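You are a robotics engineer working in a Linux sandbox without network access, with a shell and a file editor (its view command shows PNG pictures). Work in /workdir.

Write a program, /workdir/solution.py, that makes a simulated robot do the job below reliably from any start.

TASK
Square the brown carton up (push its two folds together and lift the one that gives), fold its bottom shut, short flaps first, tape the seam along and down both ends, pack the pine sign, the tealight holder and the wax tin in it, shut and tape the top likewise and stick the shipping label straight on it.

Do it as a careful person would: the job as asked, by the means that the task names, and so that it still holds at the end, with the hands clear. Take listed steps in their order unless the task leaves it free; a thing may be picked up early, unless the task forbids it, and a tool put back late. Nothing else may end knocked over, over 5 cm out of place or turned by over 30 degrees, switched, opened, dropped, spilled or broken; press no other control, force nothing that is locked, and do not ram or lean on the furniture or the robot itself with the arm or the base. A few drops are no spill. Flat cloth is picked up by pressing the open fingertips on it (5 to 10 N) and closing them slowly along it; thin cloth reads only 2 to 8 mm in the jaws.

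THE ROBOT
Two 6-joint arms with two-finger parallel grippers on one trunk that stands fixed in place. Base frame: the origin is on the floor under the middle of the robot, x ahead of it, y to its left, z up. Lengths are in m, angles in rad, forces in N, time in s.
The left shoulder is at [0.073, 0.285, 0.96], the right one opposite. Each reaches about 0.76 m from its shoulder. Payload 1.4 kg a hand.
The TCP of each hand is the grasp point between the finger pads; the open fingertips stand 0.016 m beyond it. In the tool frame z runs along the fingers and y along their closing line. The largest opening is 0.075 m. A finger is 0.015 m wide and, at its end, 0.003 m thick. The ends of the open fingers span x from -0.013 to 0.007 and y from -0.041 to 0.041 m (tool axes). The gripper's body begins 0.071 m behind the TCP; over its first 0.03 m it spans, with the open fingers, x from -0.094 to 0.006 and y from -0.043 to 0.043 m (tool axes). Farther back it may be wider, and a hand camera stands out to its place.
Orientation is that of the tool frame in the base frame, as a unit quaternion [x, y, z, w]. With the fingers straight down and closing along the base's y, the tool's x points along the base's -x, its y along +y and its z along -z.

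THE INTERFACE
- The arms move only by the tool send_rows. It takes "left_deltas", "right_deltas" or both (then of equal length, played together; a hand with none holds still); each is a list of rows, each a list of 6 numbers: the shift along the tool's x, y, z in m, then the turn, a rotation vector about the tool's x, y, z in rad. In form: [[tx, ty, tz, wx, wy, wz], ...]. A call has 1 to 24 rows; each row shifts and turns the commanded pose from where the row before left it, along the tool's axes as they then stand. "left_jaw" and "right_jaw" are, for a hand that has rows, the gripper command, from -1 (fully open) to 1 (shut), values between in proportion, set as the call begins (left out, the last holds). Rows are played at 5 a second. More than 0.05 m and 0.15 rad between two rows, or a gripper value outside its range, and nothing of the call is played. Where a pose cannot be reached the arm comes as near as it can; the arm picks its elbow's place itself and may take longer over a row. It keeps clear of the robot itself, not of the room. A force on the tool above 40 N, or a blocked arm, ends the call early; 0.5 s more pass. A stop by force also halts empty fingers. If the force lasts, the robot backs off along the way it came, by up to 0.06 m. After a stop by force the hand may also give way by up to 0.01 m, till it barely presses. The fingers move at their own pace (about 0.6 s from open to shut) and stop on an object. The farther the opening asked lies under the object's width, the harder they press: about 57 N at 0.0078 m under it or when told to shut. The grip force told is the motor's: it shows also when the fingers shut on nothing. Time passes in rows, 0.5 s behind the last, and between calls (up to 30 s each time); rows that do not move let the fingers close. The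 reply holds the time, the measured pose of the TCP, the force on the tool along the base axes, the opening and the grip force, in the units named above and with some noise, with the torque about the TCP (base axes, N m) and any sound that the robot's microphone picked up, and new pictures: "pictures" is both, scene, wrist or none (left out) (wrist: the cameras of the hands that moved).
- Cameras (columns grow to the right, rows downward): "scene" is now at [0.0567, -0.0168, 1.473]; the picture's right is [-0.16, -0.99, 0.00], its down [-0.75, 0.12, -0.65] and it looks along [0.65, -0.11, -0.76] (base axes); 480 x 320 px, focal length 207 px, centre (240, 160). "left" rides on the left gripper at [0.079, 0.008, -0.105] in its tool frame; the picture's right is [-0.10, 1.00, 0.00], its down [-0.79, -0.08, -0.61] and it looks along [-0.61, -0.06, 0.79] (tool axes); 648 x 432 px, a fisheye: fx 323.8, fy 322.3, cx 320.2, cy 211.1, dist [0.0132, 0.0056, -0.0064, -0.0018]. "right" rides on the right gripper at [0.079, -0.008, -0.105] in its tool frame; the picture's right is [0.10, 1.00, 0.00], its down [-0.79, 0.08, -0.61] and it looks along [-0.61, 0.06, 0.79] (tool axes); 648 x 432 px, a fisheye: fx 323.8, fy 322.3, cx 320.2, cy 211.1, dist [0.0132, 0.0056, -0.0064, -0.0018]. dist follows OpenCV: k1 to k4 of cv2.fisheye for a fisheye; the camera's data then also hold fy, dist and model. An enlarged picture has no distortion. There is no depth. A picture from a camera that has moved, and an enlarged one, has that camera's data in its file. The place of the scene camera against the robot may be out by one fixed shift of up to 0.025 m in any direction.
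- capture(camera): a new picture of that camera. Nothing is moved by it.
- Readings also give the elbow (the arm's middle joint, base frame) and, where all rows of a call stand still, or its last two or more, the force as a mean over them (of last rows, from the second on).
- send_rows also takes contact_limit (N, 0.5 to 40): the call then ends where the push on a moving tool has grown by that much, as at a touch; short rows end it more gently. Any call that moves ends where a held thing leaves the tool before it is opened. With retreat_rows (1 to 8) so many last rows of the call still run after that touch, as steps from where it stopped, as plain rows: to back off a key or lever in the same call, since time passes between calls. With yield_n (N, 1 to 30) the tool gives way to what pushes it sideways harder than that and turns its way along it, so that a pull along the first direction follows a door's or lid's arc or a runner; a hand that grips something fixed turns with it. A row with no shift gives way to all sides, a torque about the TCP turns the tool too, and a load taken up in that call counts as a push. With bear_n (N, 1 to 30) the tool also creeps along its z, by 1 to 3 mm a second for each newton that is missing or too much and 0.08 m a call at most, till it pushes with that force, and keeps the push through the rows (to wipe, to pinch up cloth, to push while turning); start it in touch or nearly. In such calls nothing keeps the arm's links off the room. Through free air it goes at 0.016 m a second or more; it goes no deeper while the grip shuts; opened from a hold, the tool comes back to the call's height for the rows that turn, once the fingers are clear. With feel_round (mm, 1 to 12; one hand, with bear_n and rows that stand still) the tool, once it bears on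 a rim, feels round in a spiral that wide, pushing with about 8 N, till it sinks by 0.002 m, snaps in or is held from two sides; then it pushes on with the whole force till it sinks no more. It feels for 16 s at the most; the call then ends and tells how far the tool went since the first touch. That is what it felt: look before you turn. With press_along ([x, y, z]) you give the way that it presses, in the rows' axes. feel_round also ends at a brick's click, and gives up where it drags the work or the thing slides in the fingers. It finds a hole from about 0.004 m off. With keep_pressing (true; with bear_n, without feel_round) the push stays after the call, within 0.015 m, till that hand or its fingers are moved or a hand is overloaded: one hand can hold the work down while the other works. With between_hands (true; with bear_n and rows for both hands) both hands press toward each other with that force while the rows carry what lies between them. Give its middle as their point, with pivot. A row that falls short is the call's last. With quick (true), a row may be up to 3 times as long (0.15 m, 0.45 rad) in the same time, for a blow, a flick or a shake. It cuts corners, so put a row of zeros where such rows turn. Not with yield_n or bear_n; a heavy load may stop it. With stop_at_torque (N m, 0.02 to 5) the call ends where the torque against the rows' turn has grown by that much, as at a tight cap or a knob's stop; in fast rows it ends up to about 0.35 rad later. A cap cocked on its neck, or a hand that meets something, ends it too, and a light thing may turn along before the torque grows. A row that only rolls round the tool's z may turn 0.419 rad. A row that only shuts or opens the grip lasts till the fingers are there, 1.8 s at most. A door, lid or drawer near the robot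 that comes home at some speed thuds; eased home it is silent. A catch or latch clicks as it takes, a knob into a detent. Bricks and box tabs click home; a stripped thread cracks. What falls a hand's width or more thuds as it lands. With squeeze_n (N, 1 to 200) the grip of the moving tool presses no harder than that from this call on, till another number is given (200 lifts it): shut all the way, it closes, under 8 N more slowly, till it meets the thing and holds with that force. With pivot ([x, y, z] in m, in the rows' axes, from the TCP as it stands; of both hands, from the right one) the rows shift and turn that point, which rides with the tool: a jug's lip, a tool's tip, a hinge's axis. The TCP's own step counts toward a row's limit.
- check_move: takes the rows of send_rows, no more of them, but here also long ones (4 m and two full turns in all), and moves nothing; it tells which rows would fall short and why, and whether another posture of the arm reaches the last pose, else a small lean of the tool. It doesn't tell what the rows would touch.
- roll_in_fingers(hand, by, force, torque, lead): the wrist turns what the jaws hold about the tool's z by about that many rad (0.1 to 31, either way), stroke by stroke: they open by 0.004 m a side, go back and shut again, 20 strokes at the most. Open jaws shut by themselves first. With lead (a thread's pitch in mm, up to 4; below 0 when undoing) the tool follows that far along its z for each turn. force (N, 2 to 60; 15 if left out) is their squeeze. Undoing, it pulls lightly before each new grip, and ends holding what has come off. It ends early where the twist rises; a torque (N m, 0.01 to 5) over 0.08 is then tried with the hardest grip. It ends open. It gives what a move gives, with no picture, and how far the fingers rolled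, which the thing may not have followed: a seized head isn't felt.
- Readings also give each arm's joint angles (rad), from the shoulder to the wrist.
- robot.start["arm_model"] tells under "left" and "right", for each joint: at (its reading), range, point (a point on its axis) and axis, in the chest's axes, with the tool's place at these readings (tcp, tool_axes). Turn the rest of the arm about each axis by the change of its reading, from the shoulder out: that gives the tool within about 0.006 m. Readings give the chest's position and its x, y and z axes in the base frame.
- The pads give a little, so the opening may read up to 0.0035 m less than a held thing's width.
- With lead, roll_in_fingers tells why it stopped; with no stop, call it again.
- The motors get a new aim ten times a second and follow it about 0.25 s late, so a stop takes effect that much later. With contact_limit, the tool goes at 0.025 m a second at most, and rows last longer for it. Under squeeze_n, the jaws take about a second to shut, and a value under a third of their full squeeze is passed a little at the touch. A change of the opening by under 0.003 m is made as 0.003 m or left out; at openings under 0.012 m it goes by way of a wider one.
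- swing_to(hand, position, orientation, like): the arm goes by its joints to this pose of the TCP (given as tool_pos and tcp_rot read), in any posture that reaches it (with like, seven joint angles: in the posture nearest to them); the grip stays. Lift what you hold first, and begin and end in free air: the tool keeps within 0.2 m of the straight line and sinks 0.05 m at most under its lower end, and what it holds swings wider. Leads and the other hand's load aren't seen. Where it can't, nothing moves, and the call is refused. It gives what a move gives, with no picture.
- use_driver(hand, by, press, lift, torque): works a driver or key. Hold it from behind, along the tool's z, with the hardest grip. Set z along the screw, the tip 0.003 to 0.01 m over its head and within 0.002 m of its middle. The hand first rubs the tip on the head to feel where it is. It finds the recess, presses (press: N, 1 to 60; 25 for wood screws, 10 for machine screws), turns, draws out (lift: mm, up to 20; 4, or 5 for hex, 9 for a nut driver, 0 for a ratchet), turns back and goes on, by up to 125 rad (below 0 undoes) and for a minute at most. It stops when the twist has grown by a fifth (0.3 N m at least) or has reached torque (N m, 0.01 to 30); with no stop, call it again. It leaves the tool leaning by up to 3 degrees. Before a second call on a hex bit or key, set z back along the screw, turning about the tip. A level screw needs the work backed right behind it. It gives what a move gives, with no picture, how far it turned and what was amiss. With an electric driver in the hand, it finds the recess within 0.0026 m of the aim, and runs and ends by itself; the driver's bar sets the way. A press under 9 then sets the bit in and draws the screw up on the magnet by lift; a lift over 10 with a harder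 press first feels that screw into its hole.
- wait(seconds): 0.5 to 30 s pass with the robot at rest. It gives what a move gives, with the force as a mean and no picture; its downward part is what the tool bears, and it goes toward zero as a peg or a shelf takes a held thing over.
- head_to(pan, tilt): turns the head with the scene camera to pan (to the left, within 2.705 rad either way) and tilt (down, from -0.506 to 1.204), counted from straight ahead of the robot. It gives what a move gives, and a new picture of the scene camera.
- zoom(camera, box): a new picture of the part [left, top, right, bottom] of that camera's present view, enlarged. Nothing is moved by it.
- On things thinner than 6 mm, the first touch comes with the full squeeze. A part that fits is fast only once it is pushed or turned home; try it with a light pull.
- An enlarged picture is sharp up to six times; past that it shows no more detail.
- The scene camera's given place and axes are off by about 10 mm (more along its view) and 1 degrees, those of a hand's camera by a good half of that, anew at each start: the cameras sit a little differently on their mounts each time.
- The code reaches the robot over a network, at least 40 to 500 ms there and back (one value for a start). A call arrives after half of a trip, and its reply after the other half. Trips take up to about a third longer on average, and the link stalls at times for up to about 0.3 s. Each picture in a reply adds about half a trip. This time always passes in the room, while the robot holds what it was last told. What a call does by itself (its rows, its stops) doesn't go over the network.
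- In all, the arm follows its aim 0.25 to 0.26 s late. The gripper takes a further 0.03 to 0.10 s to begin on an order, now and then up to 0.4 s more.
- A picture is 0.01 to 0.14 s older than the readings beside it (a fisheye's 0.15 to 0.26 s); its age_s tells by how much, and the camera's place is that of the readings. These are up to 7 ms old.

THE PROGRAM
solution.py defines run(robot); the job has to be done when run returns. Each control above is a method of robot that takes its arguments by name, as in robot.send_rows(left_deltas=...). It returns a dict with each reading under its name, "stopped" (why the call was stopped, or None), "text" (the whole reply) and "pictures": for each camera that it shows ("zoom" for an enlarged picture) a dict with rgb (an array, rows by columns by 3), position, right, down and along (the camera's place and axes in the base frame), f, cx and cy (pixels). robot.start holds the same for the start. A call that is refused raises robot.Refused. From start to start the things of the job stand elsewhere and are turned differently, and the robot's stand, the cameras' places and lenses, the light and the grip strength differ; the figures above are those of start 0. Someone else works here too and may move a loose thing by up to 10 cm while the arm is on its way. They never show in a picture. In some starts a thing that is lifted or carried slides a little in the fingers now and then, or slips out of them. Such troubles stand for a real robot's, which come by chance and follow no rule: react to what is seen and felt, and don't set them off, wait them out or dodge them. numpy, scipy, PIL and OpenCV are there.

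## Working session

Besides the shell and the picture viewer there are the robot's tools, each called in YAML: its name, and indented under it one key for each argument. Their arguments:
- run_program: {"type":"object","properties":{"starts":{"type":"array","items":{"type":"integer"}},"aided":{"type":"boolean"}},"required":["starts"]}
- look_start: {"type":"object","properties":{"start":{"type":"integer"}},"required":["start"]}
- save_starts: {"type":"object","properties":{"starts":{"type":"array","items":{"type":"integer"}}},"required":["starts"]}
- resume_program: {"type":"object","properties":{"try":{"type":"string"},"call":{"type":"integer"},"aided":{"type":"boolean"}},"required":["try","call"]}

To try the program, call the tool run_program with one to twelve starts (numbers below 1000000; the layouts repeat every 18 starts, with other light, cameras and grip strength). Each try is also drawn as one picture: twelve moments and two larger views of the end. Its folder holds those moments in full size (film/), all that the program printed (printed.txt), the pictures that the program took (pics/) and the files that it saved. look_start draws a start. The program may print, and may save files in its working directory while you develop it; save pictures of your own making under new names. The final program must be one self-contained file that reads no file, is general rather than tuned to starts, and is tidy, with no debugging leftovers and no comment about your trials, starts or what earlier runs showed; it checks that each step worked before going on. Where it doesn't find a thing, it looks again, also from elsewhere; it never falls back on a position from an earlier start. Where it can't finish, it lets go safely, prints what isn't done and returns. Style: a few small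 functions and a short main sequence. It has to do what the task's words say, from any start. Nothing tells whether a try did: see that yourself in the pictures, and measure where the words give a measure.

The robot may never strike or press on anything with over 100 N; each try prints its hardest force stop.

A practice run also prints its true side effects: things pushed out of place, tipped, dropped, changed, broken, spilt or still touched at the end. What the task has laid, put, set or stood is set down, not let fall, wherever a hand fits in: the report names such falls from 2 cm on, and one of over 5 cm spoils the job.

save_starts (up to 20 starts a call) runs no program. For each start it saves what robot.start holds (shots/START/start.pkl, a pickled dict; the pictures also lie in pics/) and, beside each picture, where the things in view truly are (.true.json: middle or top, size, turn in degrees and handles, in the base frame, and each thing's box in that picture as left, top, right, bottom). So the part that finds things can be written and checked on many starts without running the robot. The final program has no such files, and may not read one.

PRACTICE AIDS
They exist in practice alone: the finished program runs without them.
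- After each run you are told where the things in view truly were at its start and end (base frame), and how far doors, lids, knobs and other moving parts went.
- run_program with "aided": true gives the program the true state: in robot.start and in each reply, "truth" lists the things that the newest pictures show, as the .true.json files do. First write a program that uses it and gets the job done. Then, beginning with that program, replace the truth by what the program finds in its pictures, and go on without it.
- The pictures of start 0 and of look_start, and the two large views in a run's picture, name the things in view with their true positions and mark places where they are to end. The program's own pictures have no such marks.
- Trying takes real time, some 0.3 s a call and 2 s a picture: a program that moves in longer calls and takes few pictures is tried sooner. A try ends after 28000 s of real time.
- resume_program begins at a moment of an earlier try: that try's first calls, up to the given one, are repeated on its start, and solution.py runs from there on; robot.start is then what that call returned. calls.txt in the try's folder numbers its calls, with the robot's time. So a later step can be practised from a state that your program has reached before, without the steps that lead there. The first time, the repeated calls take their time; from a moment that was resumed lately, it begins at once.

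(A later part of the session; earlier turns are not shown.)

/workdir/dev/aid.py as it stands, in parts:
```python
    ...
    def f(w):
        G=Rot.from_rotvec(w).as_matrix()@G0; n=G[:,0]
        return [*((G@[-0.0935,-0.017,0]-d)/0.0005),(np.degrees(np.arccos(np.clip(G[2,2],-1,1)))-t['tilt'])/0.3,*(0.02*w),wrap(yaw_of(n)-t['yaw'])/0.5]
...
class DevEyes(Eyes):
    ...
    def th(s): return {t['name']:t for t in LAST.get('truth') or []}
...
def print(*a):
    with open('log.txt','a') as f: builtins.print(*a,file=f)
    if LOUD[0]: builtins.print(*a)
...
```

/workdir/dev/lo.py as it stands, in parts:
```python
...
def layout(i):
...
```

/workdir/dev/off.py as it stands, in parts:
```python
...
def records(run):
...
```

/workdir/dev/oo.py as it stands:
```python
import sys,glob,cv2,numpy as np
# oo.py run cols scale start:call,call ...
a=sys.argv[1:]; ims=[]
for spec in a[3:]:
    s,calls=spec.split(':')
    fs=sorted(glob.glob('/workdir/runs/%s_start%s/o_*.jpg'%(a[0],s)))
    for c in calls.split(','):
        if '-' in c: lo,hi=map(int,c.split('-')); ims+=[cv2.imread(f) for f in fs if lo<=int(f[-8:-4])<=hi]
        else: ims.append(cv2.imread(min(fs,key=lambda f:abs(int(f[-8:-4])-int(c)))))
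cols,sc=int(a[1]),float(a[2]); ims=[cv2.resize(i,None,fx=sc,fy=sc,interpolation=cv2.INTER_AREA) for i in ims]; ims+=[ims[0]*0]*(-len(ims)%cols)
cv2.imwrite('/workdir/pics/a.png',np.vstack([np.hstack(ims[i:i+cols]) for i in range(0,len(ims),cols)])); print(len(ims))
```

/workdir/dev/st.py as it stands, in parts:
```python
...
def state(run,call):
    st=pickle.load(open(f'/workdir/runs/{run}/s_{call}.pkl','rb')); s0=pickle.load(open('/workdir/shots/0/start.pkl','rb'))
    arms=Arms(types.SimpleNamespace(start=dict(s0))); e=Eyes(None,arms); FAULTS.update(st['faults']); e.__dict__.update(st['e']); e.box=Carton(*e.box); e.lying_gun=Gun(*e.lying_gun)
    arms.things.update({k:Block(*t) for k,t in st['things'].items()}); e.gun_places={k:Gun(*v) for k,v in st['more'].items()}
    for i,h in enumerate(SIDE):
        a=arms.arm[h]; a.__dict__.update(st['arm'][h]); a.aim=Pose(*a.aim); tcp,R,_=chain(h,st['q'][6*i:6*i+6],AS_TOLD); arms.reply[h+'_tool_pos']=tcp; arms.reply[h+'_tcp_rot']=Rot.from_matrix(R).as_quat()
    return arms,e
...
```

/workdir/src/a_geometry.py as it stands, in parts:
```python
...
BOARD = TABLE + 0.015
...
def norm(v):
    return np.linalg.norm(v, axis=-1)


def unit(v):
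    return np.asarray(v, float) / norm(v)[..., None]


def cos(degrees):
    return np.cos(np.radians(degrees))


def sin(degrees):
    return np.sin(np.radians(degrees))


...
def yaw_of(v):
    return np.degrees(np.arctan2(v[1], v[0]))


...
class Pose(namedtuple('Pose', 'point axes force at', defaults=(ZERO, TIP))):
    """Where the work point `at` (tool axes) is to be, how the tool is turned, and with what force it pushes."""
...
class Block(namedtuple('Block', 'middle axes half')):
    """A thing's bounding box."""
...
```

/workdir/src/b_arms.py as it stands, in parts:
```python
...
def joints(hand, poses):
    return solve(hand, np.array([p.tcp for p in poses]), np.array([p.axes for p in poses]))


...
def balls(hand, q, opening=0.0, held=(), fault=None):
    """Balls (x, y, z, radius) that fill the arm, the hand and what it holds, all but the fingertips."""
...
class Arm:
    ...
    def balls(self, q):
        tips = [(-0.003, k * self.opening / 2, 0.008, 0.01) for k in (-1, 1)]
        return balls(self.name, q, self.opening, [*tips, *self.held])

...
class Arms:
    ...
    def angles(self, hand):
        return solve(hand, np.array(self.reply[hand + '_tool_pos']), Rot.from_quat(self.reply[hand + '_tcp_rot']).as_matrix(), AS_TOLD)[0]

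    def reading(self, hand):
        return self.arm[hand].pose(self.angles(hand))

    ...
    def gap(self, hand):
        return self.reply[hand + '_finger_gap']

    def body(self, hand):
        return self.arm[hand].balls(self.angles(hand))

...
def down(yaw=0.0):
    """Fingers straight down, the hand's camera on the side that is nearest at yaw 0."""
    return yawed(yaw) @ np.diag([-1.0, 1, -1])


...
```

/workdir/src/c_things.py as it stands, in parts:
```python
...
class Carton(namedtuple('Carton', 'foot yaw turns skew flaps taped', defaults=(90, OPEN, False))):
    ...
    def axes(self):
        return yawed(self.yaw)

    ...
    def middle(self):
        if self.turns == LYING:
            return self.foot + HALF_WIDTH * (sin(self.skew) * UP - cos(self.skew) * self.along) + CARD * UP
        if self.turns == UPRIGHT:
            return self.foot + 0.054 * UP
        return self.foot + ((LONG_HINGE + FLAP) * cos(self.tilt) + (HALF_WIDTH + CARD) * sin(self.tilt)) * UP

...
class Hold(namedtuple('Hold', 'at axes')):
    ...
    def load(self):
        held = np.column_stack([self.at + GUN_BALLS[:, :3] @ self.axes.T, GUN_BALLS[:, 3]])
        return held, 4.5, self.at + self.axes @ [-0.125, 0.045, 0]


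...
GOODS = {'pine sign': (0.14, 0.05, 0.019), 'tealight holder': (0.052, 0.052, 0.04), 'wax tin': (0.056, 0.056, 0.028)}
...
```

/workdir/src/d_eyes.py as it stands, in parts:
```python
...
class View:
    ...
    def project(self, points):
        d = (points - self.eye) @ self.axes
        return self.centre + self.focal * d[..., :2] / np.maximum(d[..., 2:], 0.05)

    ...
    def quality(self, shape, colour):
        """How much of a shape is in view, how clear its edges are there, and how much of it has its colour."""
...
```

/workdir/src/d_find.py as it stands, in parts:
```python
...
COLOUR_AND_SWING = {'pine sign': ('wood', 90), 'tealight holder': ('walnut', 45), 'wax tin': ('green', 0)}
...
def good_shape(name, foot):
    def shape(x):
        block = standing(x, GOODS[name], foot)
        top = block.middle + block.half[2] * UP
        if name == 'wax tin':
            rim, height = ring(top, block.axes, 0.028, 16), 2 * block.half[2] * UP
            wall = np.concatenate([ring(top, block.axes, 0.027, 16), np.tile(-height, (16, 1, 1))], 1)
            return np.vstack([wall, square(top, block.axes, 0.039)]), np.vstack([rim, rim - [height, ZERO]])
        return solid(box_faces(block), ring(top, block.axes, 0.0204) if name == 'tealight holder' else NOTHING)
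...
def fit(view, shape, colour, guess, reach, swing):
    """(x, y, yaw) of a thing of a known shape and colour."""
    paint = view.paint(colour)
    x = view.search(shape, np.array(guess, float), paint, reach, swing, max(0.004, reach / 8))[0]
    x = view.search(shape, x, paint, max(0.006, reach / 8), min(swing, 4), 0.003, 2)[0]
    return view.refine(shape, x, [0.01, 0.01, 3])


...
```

View /workdir/pics/a.png

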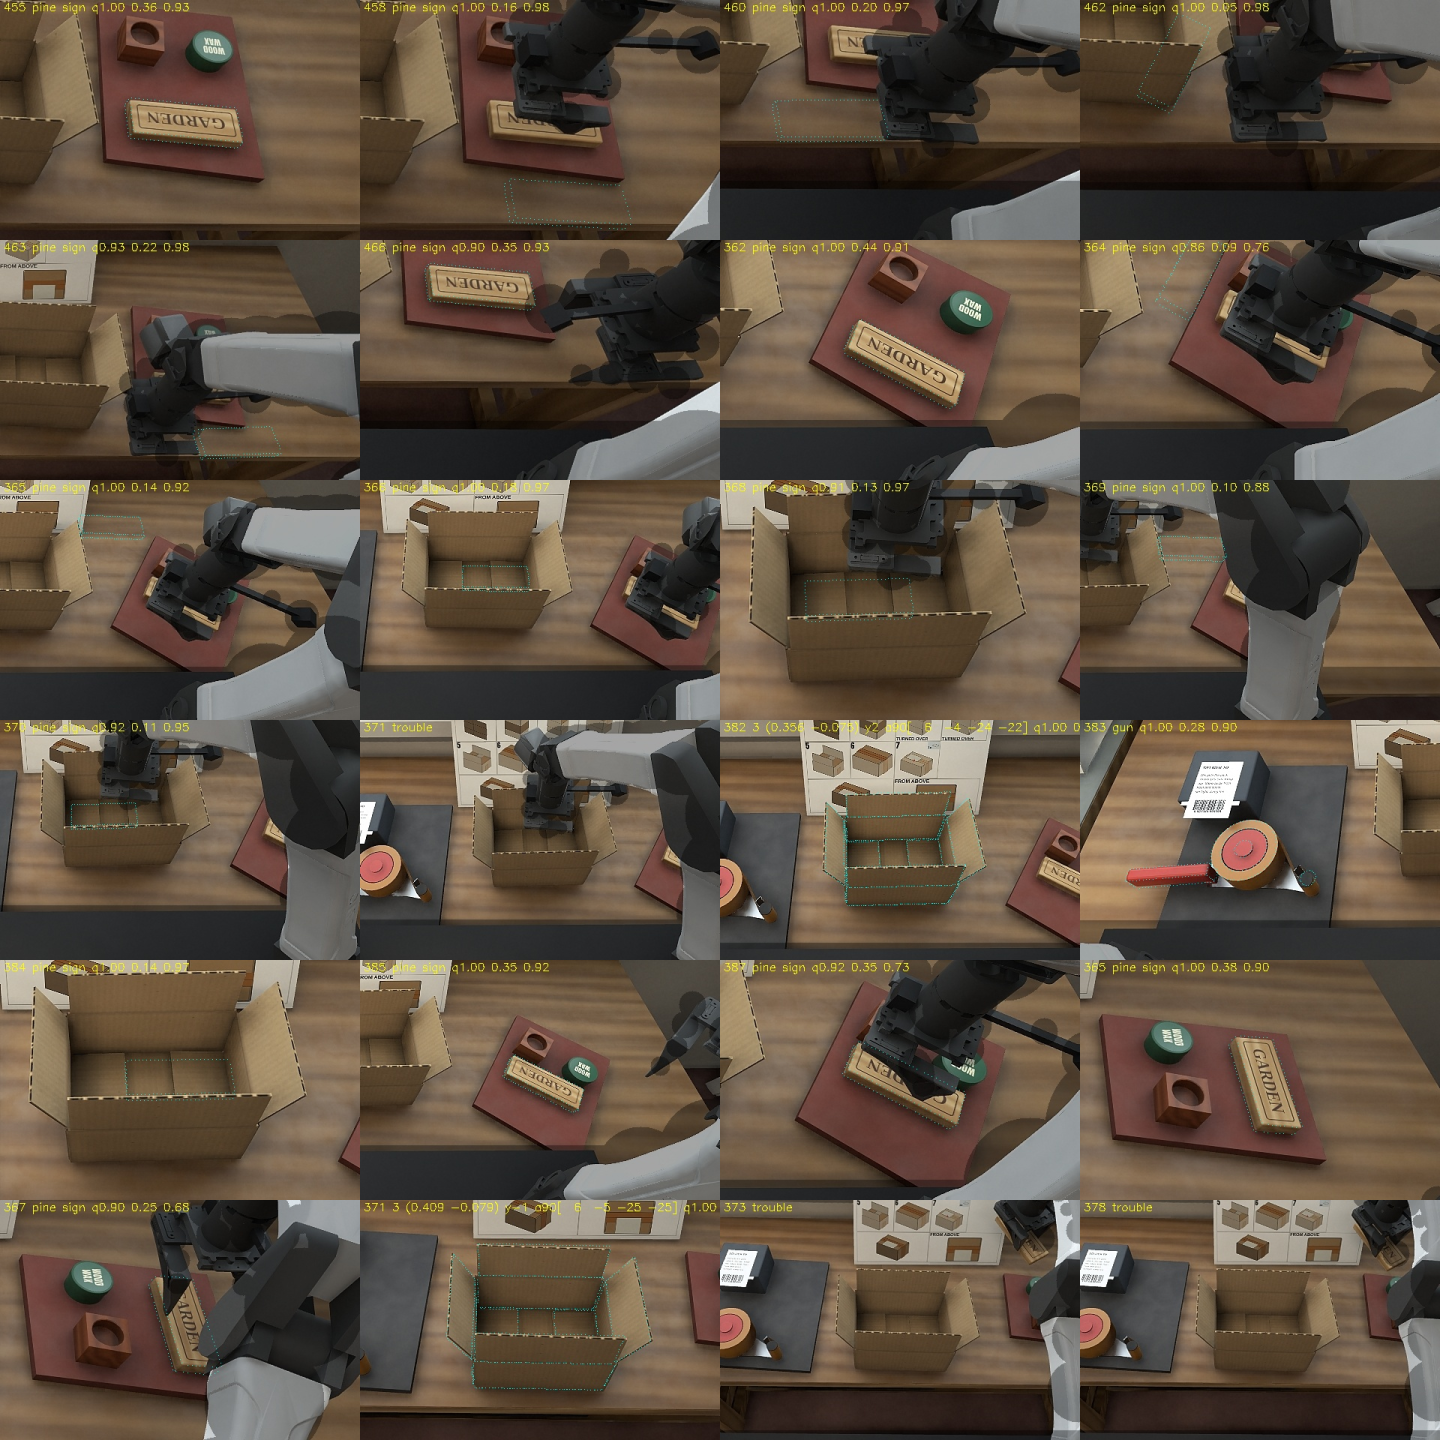

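```bash
cd /workdir && sed -n 1,218p src/d_eyes.py
```

```text
# ---------------------------------------------------------------- seeing

NO_FACES, NOTHING = np.zeros((0, 3, 3)), np.zeros((0, 2, 3))


def above(values, level, width):
    return 0.5 + 0.5 * np.tanh((values - level) / width)


def sides(faces):
    """The four sides of each face (corner, side, side), as lines (start, run)."""
    o, u, v = np.moveaxis(faces, 1, 0)
    return np.stack([np.concatenate([o, o + v, o, o + u]), np.concatenate([u, u, v, v])], 1)


def solid(faces, lines=NOTHING):
    """A shape: its faces, and the lines at which edges are to be seen."""
    return faces, np.concatenate([sides(faces), lines])


def box_faces(block):
    """The top and the four upright faces of a block."""
    a, b, c = (2 * block.axes * block.half).T
    o = block.middle - (a + b + c) / 2
    return np.array([(o + c, a, b), (o, a, c), (o + b, a, c), (o, b, c), (o + a, b, c)])


def ring(middle, axes, radius, count=20):
    """A circle about the axes' z, as lines."""
    angles = np.linspace(0, 360, count + 1)
    points = middle + 1.008 * radius * (np.outer(cos(angles), axes[:, 0]) + np.outer(sin(angles), axes[:, 1]))
    return np.stack([points[:-1], np.diff(points, axis=0)], 1)


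class Sketch:
    """Points on the edges and spots on the faces of a shape, as far as an eye sees them."""

    def __init__(self, shape, eye, pitch=0.008):
        (faces, lines), self.pitch = shape, pitch
        counts = np.maximum(1, norm(lines[:, 1]) // pitch).astype(int)
        self.line = np.repeat(np.arange(len(lines)), counts)
        self.part = np.concatenate([(np.arange(n) + 0.5) / n for n in counts])[:, None]
        points = self.edges(shape)[0]
        keep = np.flatnonzero(self.in_sight(points, faces, eye))
        keep = keep[np.unique(np.round(unit(points[keep] - eye) / pitch), axis=0, return_index=True)[1]]
        self.line, self.part = self.line[keep], self.part[keep]
        self.points, self.ways = self.edges(shape)
        grid = np.array(list(itertools.product((np.arange(7) + 0.5) / 7, repeat=2)))
        spots = (faces[:, :1] + grid @ faces[:, 1:]).reshape(-1, 3)
        areas = np.abs((np.repeat(np.cross(faces[:, 1], faces[:, 2]), 49, 0) * unit(eye - spots)).sum(1)) / 49
        keep = self.in_sight(spots, faces, eye)
        self.spots, self.areas = spots[keep], areas[keep]

    def edges(self, shape):
        lines = shape[1][self.line]
        return lines[:, 0] + self.part * lines[:, 1], unit(lines[:, 1])

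    @staticmethod
    def in_sight(points, faces, eye):
        normals, rays = np.cross(faces[:, 1], faces[:, 2]), eye - points
        t = ((faces[:, 0] * normals).sum(1) - points @ normals.T) / (rays @ normals.T + 1e-15)
        hits = points[:, None] + t[..., None] * rays[:, None] - faces[:, 0]
        uv = np.einsum('pfi,fij->pfj', hits, np.linalg.pinv(faces[:, 1:]))
        return ~((t > 0.002) & (uv > 0).all(2) & (uv < 1).all(2)).any(1)


class View:
    """A picture of the head camera: where its pixels look, which colours and which edges they show."""

    def __init__(self, picture, mount=np.zeros(6), whole=None, hidden=()):
        self.picture, self.focal = picture, picture['f']
        self.centre = np.array([picture['cx'], picture['cy']]) - 0.5
        self.remount(mount)
        logs = np.log(cv2.GaussianBlur(picture['rgb'].astype(np.float32), (0, 0), 1.0) + 4)
        self.tone = np.array([logs.mean(2), logs[..., 0] - logs[..., 1], logs[..., 1] - logs[..., 2]])
        self.wood = self.wood_tone() if whole is None else whole.wood + self.tone_against(whole)
        self.open = np.ones(logs.shape[:2], np.float32)
        if whole:
            self.open[max(0, int(self.project(PLATE_EDGE + 0.008 * AHEAD)[1])):] = 0
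        for ball in hidden:
            radius = self.focal * (ball[3] + 0.004) / max(0.1, (ball[:3] - self.eye) @ self.axes[:, 2])
            cv2.circle(self.open, tuple(np.clip(self.project(ball[:3]), -9999, 9999).astype(int).tolist()), int(radius), 0, -1)
        down_slope, right_slope = np.gradient(self.tone * np.float32([1, 2, 1.5])[:, None, None], axis=(1, 2))
        xx, xy, yy = (right_slope ** 2).sum(0), (right_slope * down_slope).sum(0), (down_slope ** 2).sum(0)
        self.slopes = np.sqrt([np.abs(xx * float(sin(a) ** 2) - xy * float(sin(2 * a)) + yy * float(cos(a) ** 2)) for a in range(0, 180, 15)])
        edges = self.slopes / (self.slopes + 0.03)
        edges -= np.roll(edges, 6, 0)
        self.edges = {blur: np.array([(cv2.GaussianBlur(cv2.dilate(e, np.ones((blur, blur))), (0, 0), 0.4 * blur + 0.4) - 0.06) * self.open
                                      for e in edges]) for blur in (1, 5)}

    def remount(self, mount):
        """mount: how the camera really sits against what it tells, as a shift and a turn."""
        self.eye = self.picture['position'] + mount[:3]
        self.axes = Rot.from_rotvec(mount[3:]).as_matrix() @ np.column_stack([self.picture[k] for k in ('right', 'down', 'along')])

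    def wood_tone(self):
        table = np.array(list(itertools.product(np.arange(0.36, 0.66, 0.01), np.arange(-0.75, 0.55, 0.01), [TABLE])))
        tones = self.tones(table)
        return np.median(tones[(tones[:, 1] > 0.12) & (tones[:, 2] > 0.22)], 0)

    def tones(self, points):
        return np.column_stack([self.sample(tone, self.project(points)) for tone in self.tone])

    def tone_against(self, whole):
        """By how much this picture is lighter and tinted, where it shows the same as the first one."""
        points = self.at_height(np.array(list(itertools.product(range(8, 480, 16), range(8, 320, 16)))), TABLE)
        changes = self.tones(points) - whole.tones(points)
        changes = changes[(np.abs(changes[:, 1:]).max(1) < 0.08) & (np.abs(whole.tones(points)[:, 0] - whole.wood[0]) < 0.6)]
        return np.median(changes, 0) if len(changes) > 20 else ZERO

    def colour(self, name):
        """How surely (0 to 1) each pixel has that colour; colours are told against the table's wood."""
        light, red, yellow = self.tone - self.wood[:, None, None]
        grey = above(-red, 0.1, 0.03) * above(-yellow, 0.14, 0.03) * above(red, -0.36, 0.03)
        return {'card': lambda: above(cv2.GaussianBlur(yellow - 1.5 * red, (0, 0), 1.5), 0, 0.03) * above(yellow, -0.1, 0.03) * above(red, -0.15, 0.03),
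                'wood': lambda: above(-np.abs(yellow - 2.1 * red), -0.2, 0.04) * above(yellow, -0.12, 0.03) * above(light, -0.7, 0.1),
                'grey': lambda: grey,
                'black': lambda: grey * above(-light, -0.1, 0.1),
                'white': lambda: grey * above(light, 0.45, 0.1),
                'maroon': lambda: above(red, 0.1, 0.03) * above(-yellow, 0.15, 0.02) * above(-red, -0.4, 0.03),
                'red': lambda: np.maximum(above(red - 0.5 * yellow, 0.45, 0.04) * above(-yellow, 0.1, 0.04), above(red - yellow, 0.6, 0.06)),
                'walnut': lambda: above(red, 0.12, 0.03) * above(yellow, -0.14, 0.02),
                'green': lambda: above(-red, 0.38, 0.03)}[name]().astype(np.float32)

    def project(self, points):
        d = (points - self.eye) @ self.axes
        return self.centre + self.focal * d[..., :2] / np.maximum(d[..., 2:], 0.05)

    def at_height(self, pixels, z):
        rays = ((pixels - self.centre) / self.focal) @ self.axes[:, :2].T + self.axes[:, 2]
        return self.eye + rays * (z - self.eye[2]) / np.minimum(rays[..., 2:], -0.01)

    @staticmethod
    def sample(image, pixels, layer=None):
        u, v = np.moveaxis(pixels, -1, 0).astype(np.float32)
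        if layer is not None:
            height = image.shape[1]
            image, v = image.reshape(-1, image.shape[2]), np.where((v >= 0) & (v <= height - 1), v + height * layer, -9).astype(np.float32)
        shape = (-1, u.shape[-1])
        return cv2.remap(image, u.reshape(shape), v.reshape(shape), cv2.INTER_LINEAR).reshape(u.shape) if u.size else u

    def directed(self, points, ways):
        pixels = self.project(points)
        way = self.project(points + 0.002 * ways) - pixels
        return pixels, way, np.round(np.arctan2(way[..., 1], way[..., 0]) * 12 / np.pi).astype(int) % 12

    def match(self, sketch, paint, blur, pivot=ZERO, moves=np.zeros((1, 3))):
        """How well a sketch fits the edges and the paint, for each of the moves (x, y, yaw about pivot)."""
        turns = Rot.from_euler('z', -moves[:, 2:], degrees=True).as_matrix()
        shifts = (pivot + moves * [1, 1, 0])[:, None]
        pixels, _, layer = self.directed((sketch.points - pivot) @ turns + shifts, sketch.ways @ turns)
        spots = self.sample(paint, self.project((sketch.spots - pivot) @ turns + shifts))
        return sketch.pitch * self.sample(self.edges[blur], pixels, layer).sum(1) + 25 * spots @ sketch.areas

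    def paint(self, name):
        return (self.colour(name) - 0.5) * self.open

    def search(self, shape, x, paint, reach, swing, step=0.008, swing_step=5):
        """The best of the shape's placings x = (x, y, yaw, ...) on a grid, and its score."""
        shifts, yaws = np.arange(-(reach // step), reach // step + 1) * step, np.arange(-(swing // swing_step), swing // swing_step + 1) * swing_step
        moves = np.array(list(itertools.product(shifts, shifts, yaws)))
        scores = self.match(Sketch(shape(x), self.eye, 0.012), paint, 5, on_table(x), moves)
        return np.concatenate([x[:3] + moves[scores.argmax()], x[3:]]), scores.max()

    def sightings(self, shape, reach, pitch=0.006):
        """Look across the shape's edges for the picture's; gives a function for how far a shape's edges miss those."""
        sketch = Sketch(shape, self.eye, pitch)
        pixels, way, layer = self.directed(sketch.points, sketch.ways)
        across, offsets = unit(way + 1e-9) @ [[0, 1], [-1, 0]], np.arange(-reach, reach + 0.1, 0.25)
        found = self.sample(self.edges[1], pixels[:, None] + offsets[:, None] * across[:, None], layer[:, None])
        nearest = (found * np.exp(-0.7 * (offsets / reach) ** 2)).argmax(1)
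        seen = pixels + offsets[nearest, None] * across
        weight = np.clip(found[np.arange(len(found)), nearest], 0, 0.4) * (norm(way) * norm(sketch.points - self.eye) > 0.0005 * self.focal)
        return lambda shape: 2 * weight * ((self.project(sketch.edges(shape)[0]) - seen) * across).sum(1)

    def refine(self, shape, x, spread, reaches=(6, 3, 2)):
        """Fit the numbers x of a shape to the picture's edges; spread tells how far each may be off."""
        guess, spread = np.array(x, float), np.array(spread, float)
        x = np.zeros(len(guess))
        for reach in reaches:
            miss = self.sightings(shape(guess + x * spread), reach)
            x = adjust(lambda x: miss(shape(guess + x * spread)), x)
        return guess + x * spread

    def quality(self, shape, colour):
        """How much of a shape is in view, how clear its edges are there, and how much of it has its colour."""
        sketch = Sketch(shape, self.eye)
        pixels, _, layer = self.directed(sketch.points, sketch.ways)
        shown, spots = self.sample(self.open, pixels), self.project(sketch.spots)
        areas = sketch.areas * self.sample(self.open, spots)
        return (shown.mean(), self.sample(self.edges[1], pixels, layer).sum() / (shown.sum() + 1),
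                self.sample(self.colour(colour), spots) @ areas / (areas.sum() + 1e-9))

    def merit(self, shape, colour):
        shown, edges, coloured = self.quality(shape, colour)
        return min(shown, 0.4) * edges * (0.2 + coloured)

    def peak(self, colour, z, size, near, within):
        """Where, at height z, a patch of that size shows most of a colour."""
        xs, ys = (near[k] + np.arange(-within[k], within[k], 0.004) for k in (0, 1))
        grid = np.stack(np.broadcast_arrays(xs[:, None], ys, z), -1)
        amount = self.sample(self.colour(colour) * self.open, self.project(grid))
        return grid.reshape(-1, 3)[cv2.GaussianBlur(amount, (0, 0), size / 0.012, borderType=cv2.BORDER_CONSTANT).argmax()]


def adjust(misses, x):
    """Robust Gauss-Newton steps; x is scaled so that it is expected to be about 0 +- 1."""
    for _ in range(2):
        now = misses(x)
        slope = np.column_stack([(misses(x + 0.01 * e) - now) / 0.01 for e in np.eye(len(x))])
        step = np.zeros(len(x))
        for _ in range(6):
            weighted = slope.T / (1 + ((now + slope @ step) / 0.6) ** 2)
            step = np.linalg.solve(weighted @ slope + np.eye(len(x)), -weighted @ now - x)
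        x = x + step
    return x
```

```bash
cd /workdir && cat > /tmp/t.py <<'E'
exec(open('/workdir/dev/st.py').read())
import glob; print(sorted(int(f.split('_')[-1][:-4]) for f in glob.glob('/workdir/runs/162_start7/s_*.pkl'))[-6:])
for c in (370,372):
    arms,e=state('162_start7',c); print(c,arms.reading('right')[0].round(3),arms.reading('right')[1].round(2).T.tolist(),np.degrees(arms.angles('right')).round())
    b=arms.body('right'); print({n:round(1000*(t.gap(b[:,:3])-b[:,3]).min()) for n,t in arms.things.items()})
L=arms.things['leaflet']; print(L.middle,L.axes[:,0],L.half, L.middle-L.axes@[0.1,0.211,0.151], L.middle-L.axes@[0.1,0.211,-0.151])
E
python3 /tmp/t.py; python3 dev/oo.py 162 1 1.6 7:373; cat shots/7/pics/*scene.true.json | python3 -c "
import json,sys
d=json.load(sys.stdin); d=d if isinstance(d,list) else d.get('things',d)
for t in d: 
    if 'flap' not in t['name'] and 'wall' not in t['name']: print(t['name'],t.get('centre'),t.get('size'),t.get('yaw'))"
```

```text
[349, 364, 370, 372, 373, 377]
370 [ 0.484 -0.556  0.816] [[-1.0, 0.09, 0.01], [0.08, 0.99, -0.11], [-0.02, -0.11, -0.99]] [-27.  63.  46.  64.  -7. -24.]
{'black board': 521, 'red board': 35, 'carton': 171, 'feeder': 684, 'leaflet': 191, 'tealight holder': 60, 'wax tin': 61, 'gun': 560}
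372 [ 0.605 -0.373  0.942] [[-0.84, -0.49, -0.23], [-0.44, 0.87, -0.24], [0.32, -0.1, -0.94]] [ -3.  57.  29.  69.  -5. -33.]
{'black board': 478, 'red board': 151, 'carton': 142, 'feeder': 583, 'leaflet': 86, 'tealight holder': 136, 'wax tin': 127, 'gun': 520}
[ 0.815 -0.169  0.822] [ 0.862  0.007 -0.508] [0.1   0.211 0.151] [ 0.654 -0.381  0.743] [ 0.807 -0.38   1.003]
1
pine sign [0.495, -0.566, 0.764] [0.14, 0.05, 0.019] 175.0
brown carton inside None [0.198, 0.138] -86.0
tealight holder [0.461, -0.44, 0.775] [0.052, 0.052, 0.04] 169.0
wax tin [0.558, -0.453, 0.769] [0.056, 0.056, 0.028] 173.0
shipping label [0.563, 0.333, 0.83] [0.076, 0.114, 0.0] -93.0
red tape gun [0.484, 0.197, 0.784] [0.307, 0.125, 0.058] -3.0
black work board [0.494, 0.264, 0.747] [0.28, 0.33, 0.015] -93.0
red work board [0.504, -0.496, 0.747] [0.2, 0.26, 0.015] 173.0
```

```bash
cd /workdir && ls runs/162_start7/film; python3 - <<'E'
import cv2,glob,numpy as np
a=cv2.imread('/workdir/pics/a.png'); f=sorted(glob.glob('/workdir/runs/162_start7/film/*'))
b=cv2.imread(f[-1]); c=cv2.imread(f[-2]); print(a.shape,b.shape,f[-3:])
H=512; cv2.imwrite('/workdir/pics/a.png',np.hstack([cv2.resize(i,(int(i.shape[1]*H/i.shape[0]),H)) for i in (a,b)]))
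E
grep "#37[0-9]" runs/162_start7/log.txt | cut -c1-200; sed -n 370,378p runs/162_start7/calls.txt
```

```text
00_0s.png
01_26s.png
02_47s.png
03_78s.png
04_120s.png
05_171s.png
06_214s.png
07_306s.png
08_423s.png
09_554s.png
10_614s.png
11_662s.png
(512, 768, 3) (400, 640, 3) ['/workdir/runs/162_start7/film/09_554s.png', '/workdir/runs/162_start7/film/10_614s.png', '/workdir/runs/162_start7/film/11_662s.png']
 651 #370 > stow_good
 651 #371 BOX 3 (0.409 -0.079) y-1 a90[  6  -5 -25 -25] ?
#372 T pack>stow_good>approach>travel>play: the arm was stopped: stopped in row 11 (right hand): the force on the tool passed its limit at 40 N (the readi
 654 #373 > let_go
     #375 REACH right [ 0.606 -0.371  0.954] [-0.1  1.1  0.2  1.4 -0.1 -0.6] [-0.06]
     #376 REACH right [ 0.604 -0.372  0.948] [-0.1  1.1  0.2  1.4 -0.1 -0.6] [-0.07]
#377 T let_go>play: the arm was stopped: stopped in row 3 (right hand): the force on the tool passed its limit at 40 N (the readin
FAILED step 9 #378
370 650.8 s send_rows
371 650.8 s zoom
372 653.6 s send_rows
373 653.6 s zoom
374 655.1 s send_rows
375 656.6 s send_rows
376 657.8 s send_rows
377 658.8 s send_rows
378 658.8 s zoom
```

View /workdir/pics/a.png

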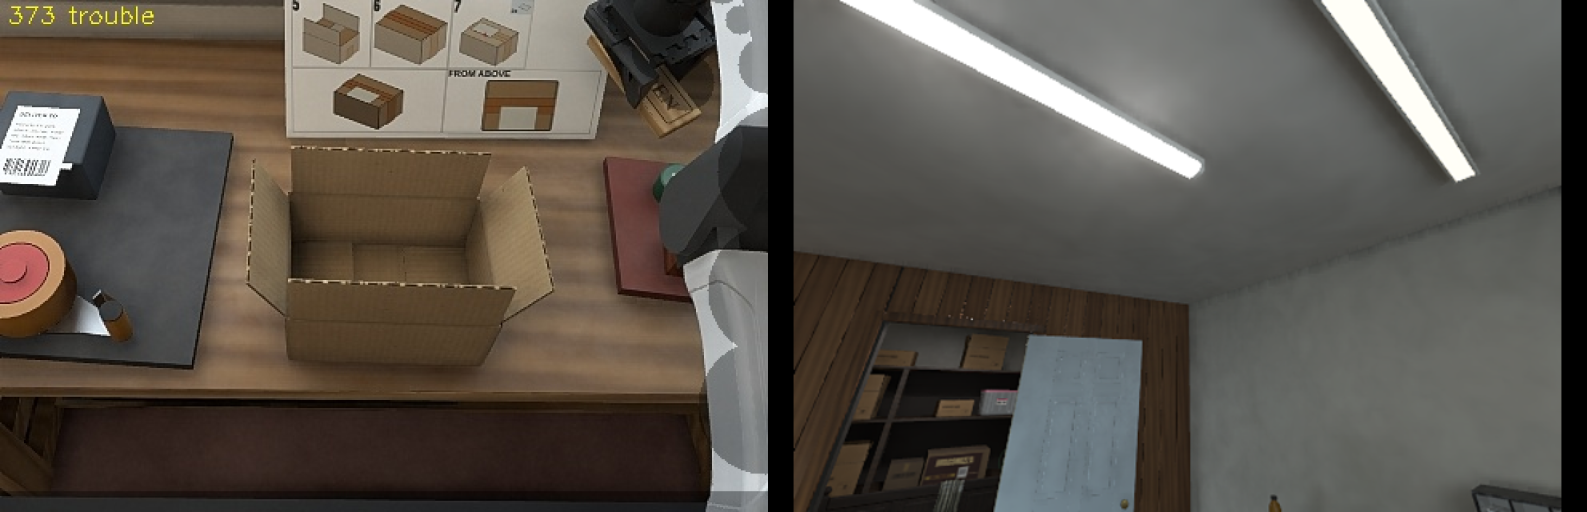

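```bash
cd /workdir && cat dev/off.py; cat > /tmp/t.py <<'E'
exec(open('/workdir/dev/off.py').read())
import glob,collections
R=collections.defaultdict(list)
for f in sorted(glob.glob('/workdir/runs/1[56]*_start*/data.pkl')):
    run=f.split('/')[-2]
    for d in records(run):
        if d['tag']!='good': continue
        v=d['view']; th={t['name']:t for t in d['truth'] or []}
        for n,(c,sw) in COLOUR_AND_SWING.items():
            if n not in th or n not in d['things']: continue
            b=Block(*d['things'][n]); t=th[n]
            if norm(b.middle[:2]-t['centre'][:2])>0.015 or np.abs(v.project(b.middle)-[240,160]).max()>60: continue
            sh=good_shape(n,BOARD); x0=np.array([*b.middle[:2],yaw_of(b.axes[:,0])]); x=fit(v,sh,c,x0,0.006,0); q=v.quality(sh(x),c)
            near=norm(d['pose']['right'][0]-b.middle)<0.12
            bad=max((v.quality(sh(fit(v,sh,c,x0+[0.03*cos(a),0.03*sin(a),0],0.006,0)),c) for a in range(0,360,45)),key=lambda q:q[1]*(q[2]>0.33))
            R[n,near].append((*q,1000*norm((x-x0)[:2]),*bad[1:],run,d['call']))
for k,r in sorted(R.items()):
    a=np.array([x[:6] for x in r],float); print(k,len(r),'min',a.min(0).round(2),'p10',np.percentile(a,10,0).round(2),'med',np.median(a,0).round(2),'max',a.max(0).round(2))
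E
python3 /tmp/t.py
```

```text
# offline helpers: exec(open('dev/off.py').read())
import glob,pickle,sys
exec(''.join(open(f).read() for f in sorted(glob.glob('/workdir/src/[a-y]*.py'))+['/workdir/dev/aid.py']).replace('  # DEV ','; '))
def records(run):
    f=open(glob.glob('/workdir/runs/%s*/data.pkl'%run)[0],'rb'); whole=None
    while True:
        try: d=pickle.load(f)
        except EOFError: return
        if d['whole'] is not None: whole=View(d['whole'],d['mount'])
        whole.remount(d['mount']); d['pic']['rgb']=cv2.imdecode(d['pic']['rgb'],1); d['w']=whole
        d['view']=lambda d=d:View(d['pic'],d['mount'],d['w'],d['hidden']); d['th']={t['name']:t for t in d['truth'] or []}
        yield d
def drawn(v,text,*shapes):
    im=(v.picture['rgb']*(0.65+0.35*v.open)[...,None]).astype(np.uint8)
    for s in shapes:
        for u in v.project(Sketch(s,v.eye,0.005).points): cv2.circle(im,tuple(int(k) for k in np.round(u)),0,(0,255,255),-1)
    cv2.putText(im,text,(4,14),0,0.5,(255,255,0),1); return im[...,::-1]
def sheet(ims,cols=3,sc=1.0):
    ims=[cv2.resize(i,None,fx=sc,fy=sc,interpolation=cv2.INTER_AREA) for i in ims]; ims+=[ims[0]*0]*(-len(ims)%cols)
    cv2.imwrite('/workdir/pics/a.png',np.vstack([np.hstack(ims[i:i+cols]) for i in range(0,len(ims),cols)]))
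LOUD[0]=True; print=builtins.printTraceback (most recent call last):
  File "/tmp/t.py", line 12, in <module>
    if norm(b.middle[:2]-t['centre'][:2])>0.015 or np.abs(v.project(b.middle)-[240,160]).max()>60: continue
                                                          ^^^^^^^^^
AttributeError: 'function' object has no attribute 'project'
```

```bash
cd /workdir && sed -i "s|f=open(glob.glob('/workdir/runs/%s\*/data.pkl'%run)\[0\],'rb')|f=open(min(glob.glob('/workdir/runs/%s*/data.pkl'%run),key=len),'rb')|" dev/off.py && sed -i "s/v=d\['view'\];/v=d['view']();/" /tmp/t.py && python3 /tmp/t.py
```

```text
('pine sign', np.False_) 56 min [1.   0.26 0.88 0.01 0.18 0.66] p10 [1.   0.29 0.89 0.08 0.2  0.72] med [1.   0.36 0.93 0.2  0.24 0.78] max [1.   0.46 0.97 4.68 0.34 0.86]
('pine sign', np.True_) 14 min [0.82 0.2  0.67 0.06 0.16 0.49] p10 [0.89 0.24 0.69 0.18 0.17 0.56] med [0.91 0.29 0.88 0.44 0.21 0.68] max [0.97 0.44 0.96 1.28 0.31 0.9 ]
('tealight holder', np.False_) 39 min [ 0.42 -0.04  0.    0.03 -0.03  0.  ] p10 [0.89 0.27 0.53 0.05 0.06 0.33] med [1.   0.35 0.71 0.12 0.09 0.59] max [1.   0.4  0.93 5.87 0.14 0.84]
('tealight holder', np.True_) 10 min [0.92 0.28 0.64 0.04 0.05 0.36] p10 [0.94 0.29 0.67 0.06 0.05 0.43] med [0.97 0.32 0.77 0.2  0.06 0.58] max [1.   0.35 0.95 0.38 0.12 0.83]
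('wax tin', np.False_) 28 min [ 0.   -0.03  0.    0.26 -0.05  0.  ] p10 [0.05 0.   0.   0.41 0.04 0.  ] med [1.   0.35 0.66 0.73 0.1  0.42] max [ 1.    0.4   0.76 14.14  0.17  0.6 ]
('wax tin', np.True_) 10 min [0.88 0.23 0.46 0.31 0.08 0.36] p10 [0.88 0.29 0.48 0.38 0.09 0.41] med [0.96 0.34 0.67 0.66 0.1  0.44] max [1.   0.37 0.75 1.82 0.18 0.51]
```

```bash
cd /workdir && cat >> /tmp/t.py <<'E'
for k,r in R.items():
    for x in r:
        if x[0]<0.8: print(k,np.round(x[:3],2),x[6:])
exec(open('/workdir/dev/lo.py').read())
eye=np.array([0.057,-0.017,1.473])
for i in range(18):
    arms,e=layout(i); out=[]
    b=balls('right',joints('right',[Pose(np.array([0.22,-0.5,0.985]),down(-50))])[0][0],0.075)
    for n in GOODS:
        if n not in arms.things: out.append('-'); continue
        g=arms.things[n]; P=g.middle+np.array([[x,y,1] for x in(-1,1) for y in(-1,1)])*g.half@g.axes.T; u=unit(P-eye); d=b[:,:3]-eye
        out.append('%s %4.0f'%(g.middle[:2].round(2),1000*(norm(np.cross(u[:,None],d[None]))-b[:,3]).min()))
    print(i,*out)
E
python3 /tmp/t.py | tail -30
```

```text
('tealight holder', np.False_) 39 min [ 0.42 -0.04  0.    0.03 -0.03  0.  ] p10 [0.89 0.27 0.53 0.05 0.06 0.33] med [1.   0.35 0.71 0.12 0.09 0.59] max [1.   0.4  0.93 5.87 0.14 0.84]
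('tealight holder', np.True_) 10 min [0.92 0.28 0.64 0.04 0.05 0.36] p10 [0.94 0.29 0.67 0.06 0.05 0.43] med [0.97 0.32 0.77 0.2  0.06 0.58] max [1.   0.35 0.95 0.38 0.12 0.83]
('wax tin', np.False_) 28 min [ 0.   -0.03  0.    0.26 -0.05  0.  ] p10 [0.05 0.   0.   0.41 0.04 0.  ] med [1.   0.35 0.66 0.73 0.1  0.42] max [ 1.    0.4   0.76 14.14  0.17  0.6 ]
('wax tin', np.True_) 10 min [0.88 0.23 0.46 0.31 0.08 0.36] p10 [0.88 0.29 0.48 0.38 0.09 0.41] med [0.96 0.34 0.67 0.66 0.1  0.44] max [1.   0.37 0.75 1.82 0.18 0.51]
('tealight holder', np.False_) [0.42 0.23 0.44] ('162_start14', 365)
('tealight holder', np.False_) [ 0.52 -0.04  0.  ] ('162_start14', 369)
('tealight holder', np.False_) [0.71 0.28 0.66] ('162_start5', 481)
('wax tin', np.False_) [0.17 0.22 0.51] ('162_start14', 365)
('wax tin', np.False_) [0. 0. 0.] ('162_start14', 369)
('wax tin', np.False_) [0. 0. 0.] ('162_start5', 463)
('wax tin', np.False_) [ 0.08 -0.03  0.  ] ('162_start5', 481)
('wax tin', np.False_) [0. 0. 0.] ('162_start5', 486)
0 [ 0.58 -0.49]  136 [ 0.46 -0.52]   99 [ 0.47 -0.43]  144
1 [ 0.59 -0.48]  143 [ 0.48 -0.41]  158 [ 0.56 -0.35]  193
2 [ 0.39 -0.5 ]   76 [ 0.51 -0.45]  153 [ 0.51 -0.54]  104
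3 [ 0.53 -0.34]  184 [ 0.43 -0.42]  135 [ 0.4  -0.33]  152
4 [ 0.52 -0.49]  141 [ 0.49 -0.62]   62 [ 0.41 -0.56]   67
5 [ 0.38 -0.39]  109 [ 0.5  -0.35]  180 [ 0.49 -0.45]  146
6 [ 0.51 -0.52]  102 [ 0.44 -0.41]  140 [ 0.54 -0.4 ]  174
7 [ 0.5  -0.57]   81 [ 0.46 -0.44]  140 [ 0.56 -0.45]  163
8 [ 0.45 -0.31]  157 [ 0.55 -0.39]  181 [ 0.47 -0.44]  145
9 [ 0.41 -0.36]  128 [ 0.49 -0.46]  144 [ 0.39 -0.48]  102
10 [ 0.32 -0.37]  113 [ 0.4  -0.26]  179 [ 0.45 -0.35]  165
11 [ 0.49 -0.34]  163 [ 0.36 -0.38]  120 [ 0.37 -0.28]  157
12 [ 0.44 -0.47]  100 [ 0.56 -0.44]  169 [ 0.55 -0.54]  121
13 [ 0.57 -0.46]  149 [ 0.47 -0.55]   88 [ 0.44 -0.45]  130
14 [ 0.27 -0.42]   37 [ 0.39 -0.45]  114 [ 0.34 -0.53]   66
15 [ 0.35 -0.43]   75 [ 0.4  -0.55]   64 [ 0.3  -0.55]   44
16 [ 0.4  -0.38]  124 [ 0.51 -0.32]  193 [ 0.52 -0.42]  165
17 [ 0.49 -0.44]  134 [ 0.37 -0.49]   91 [ 0.38 -0.39]  121
```

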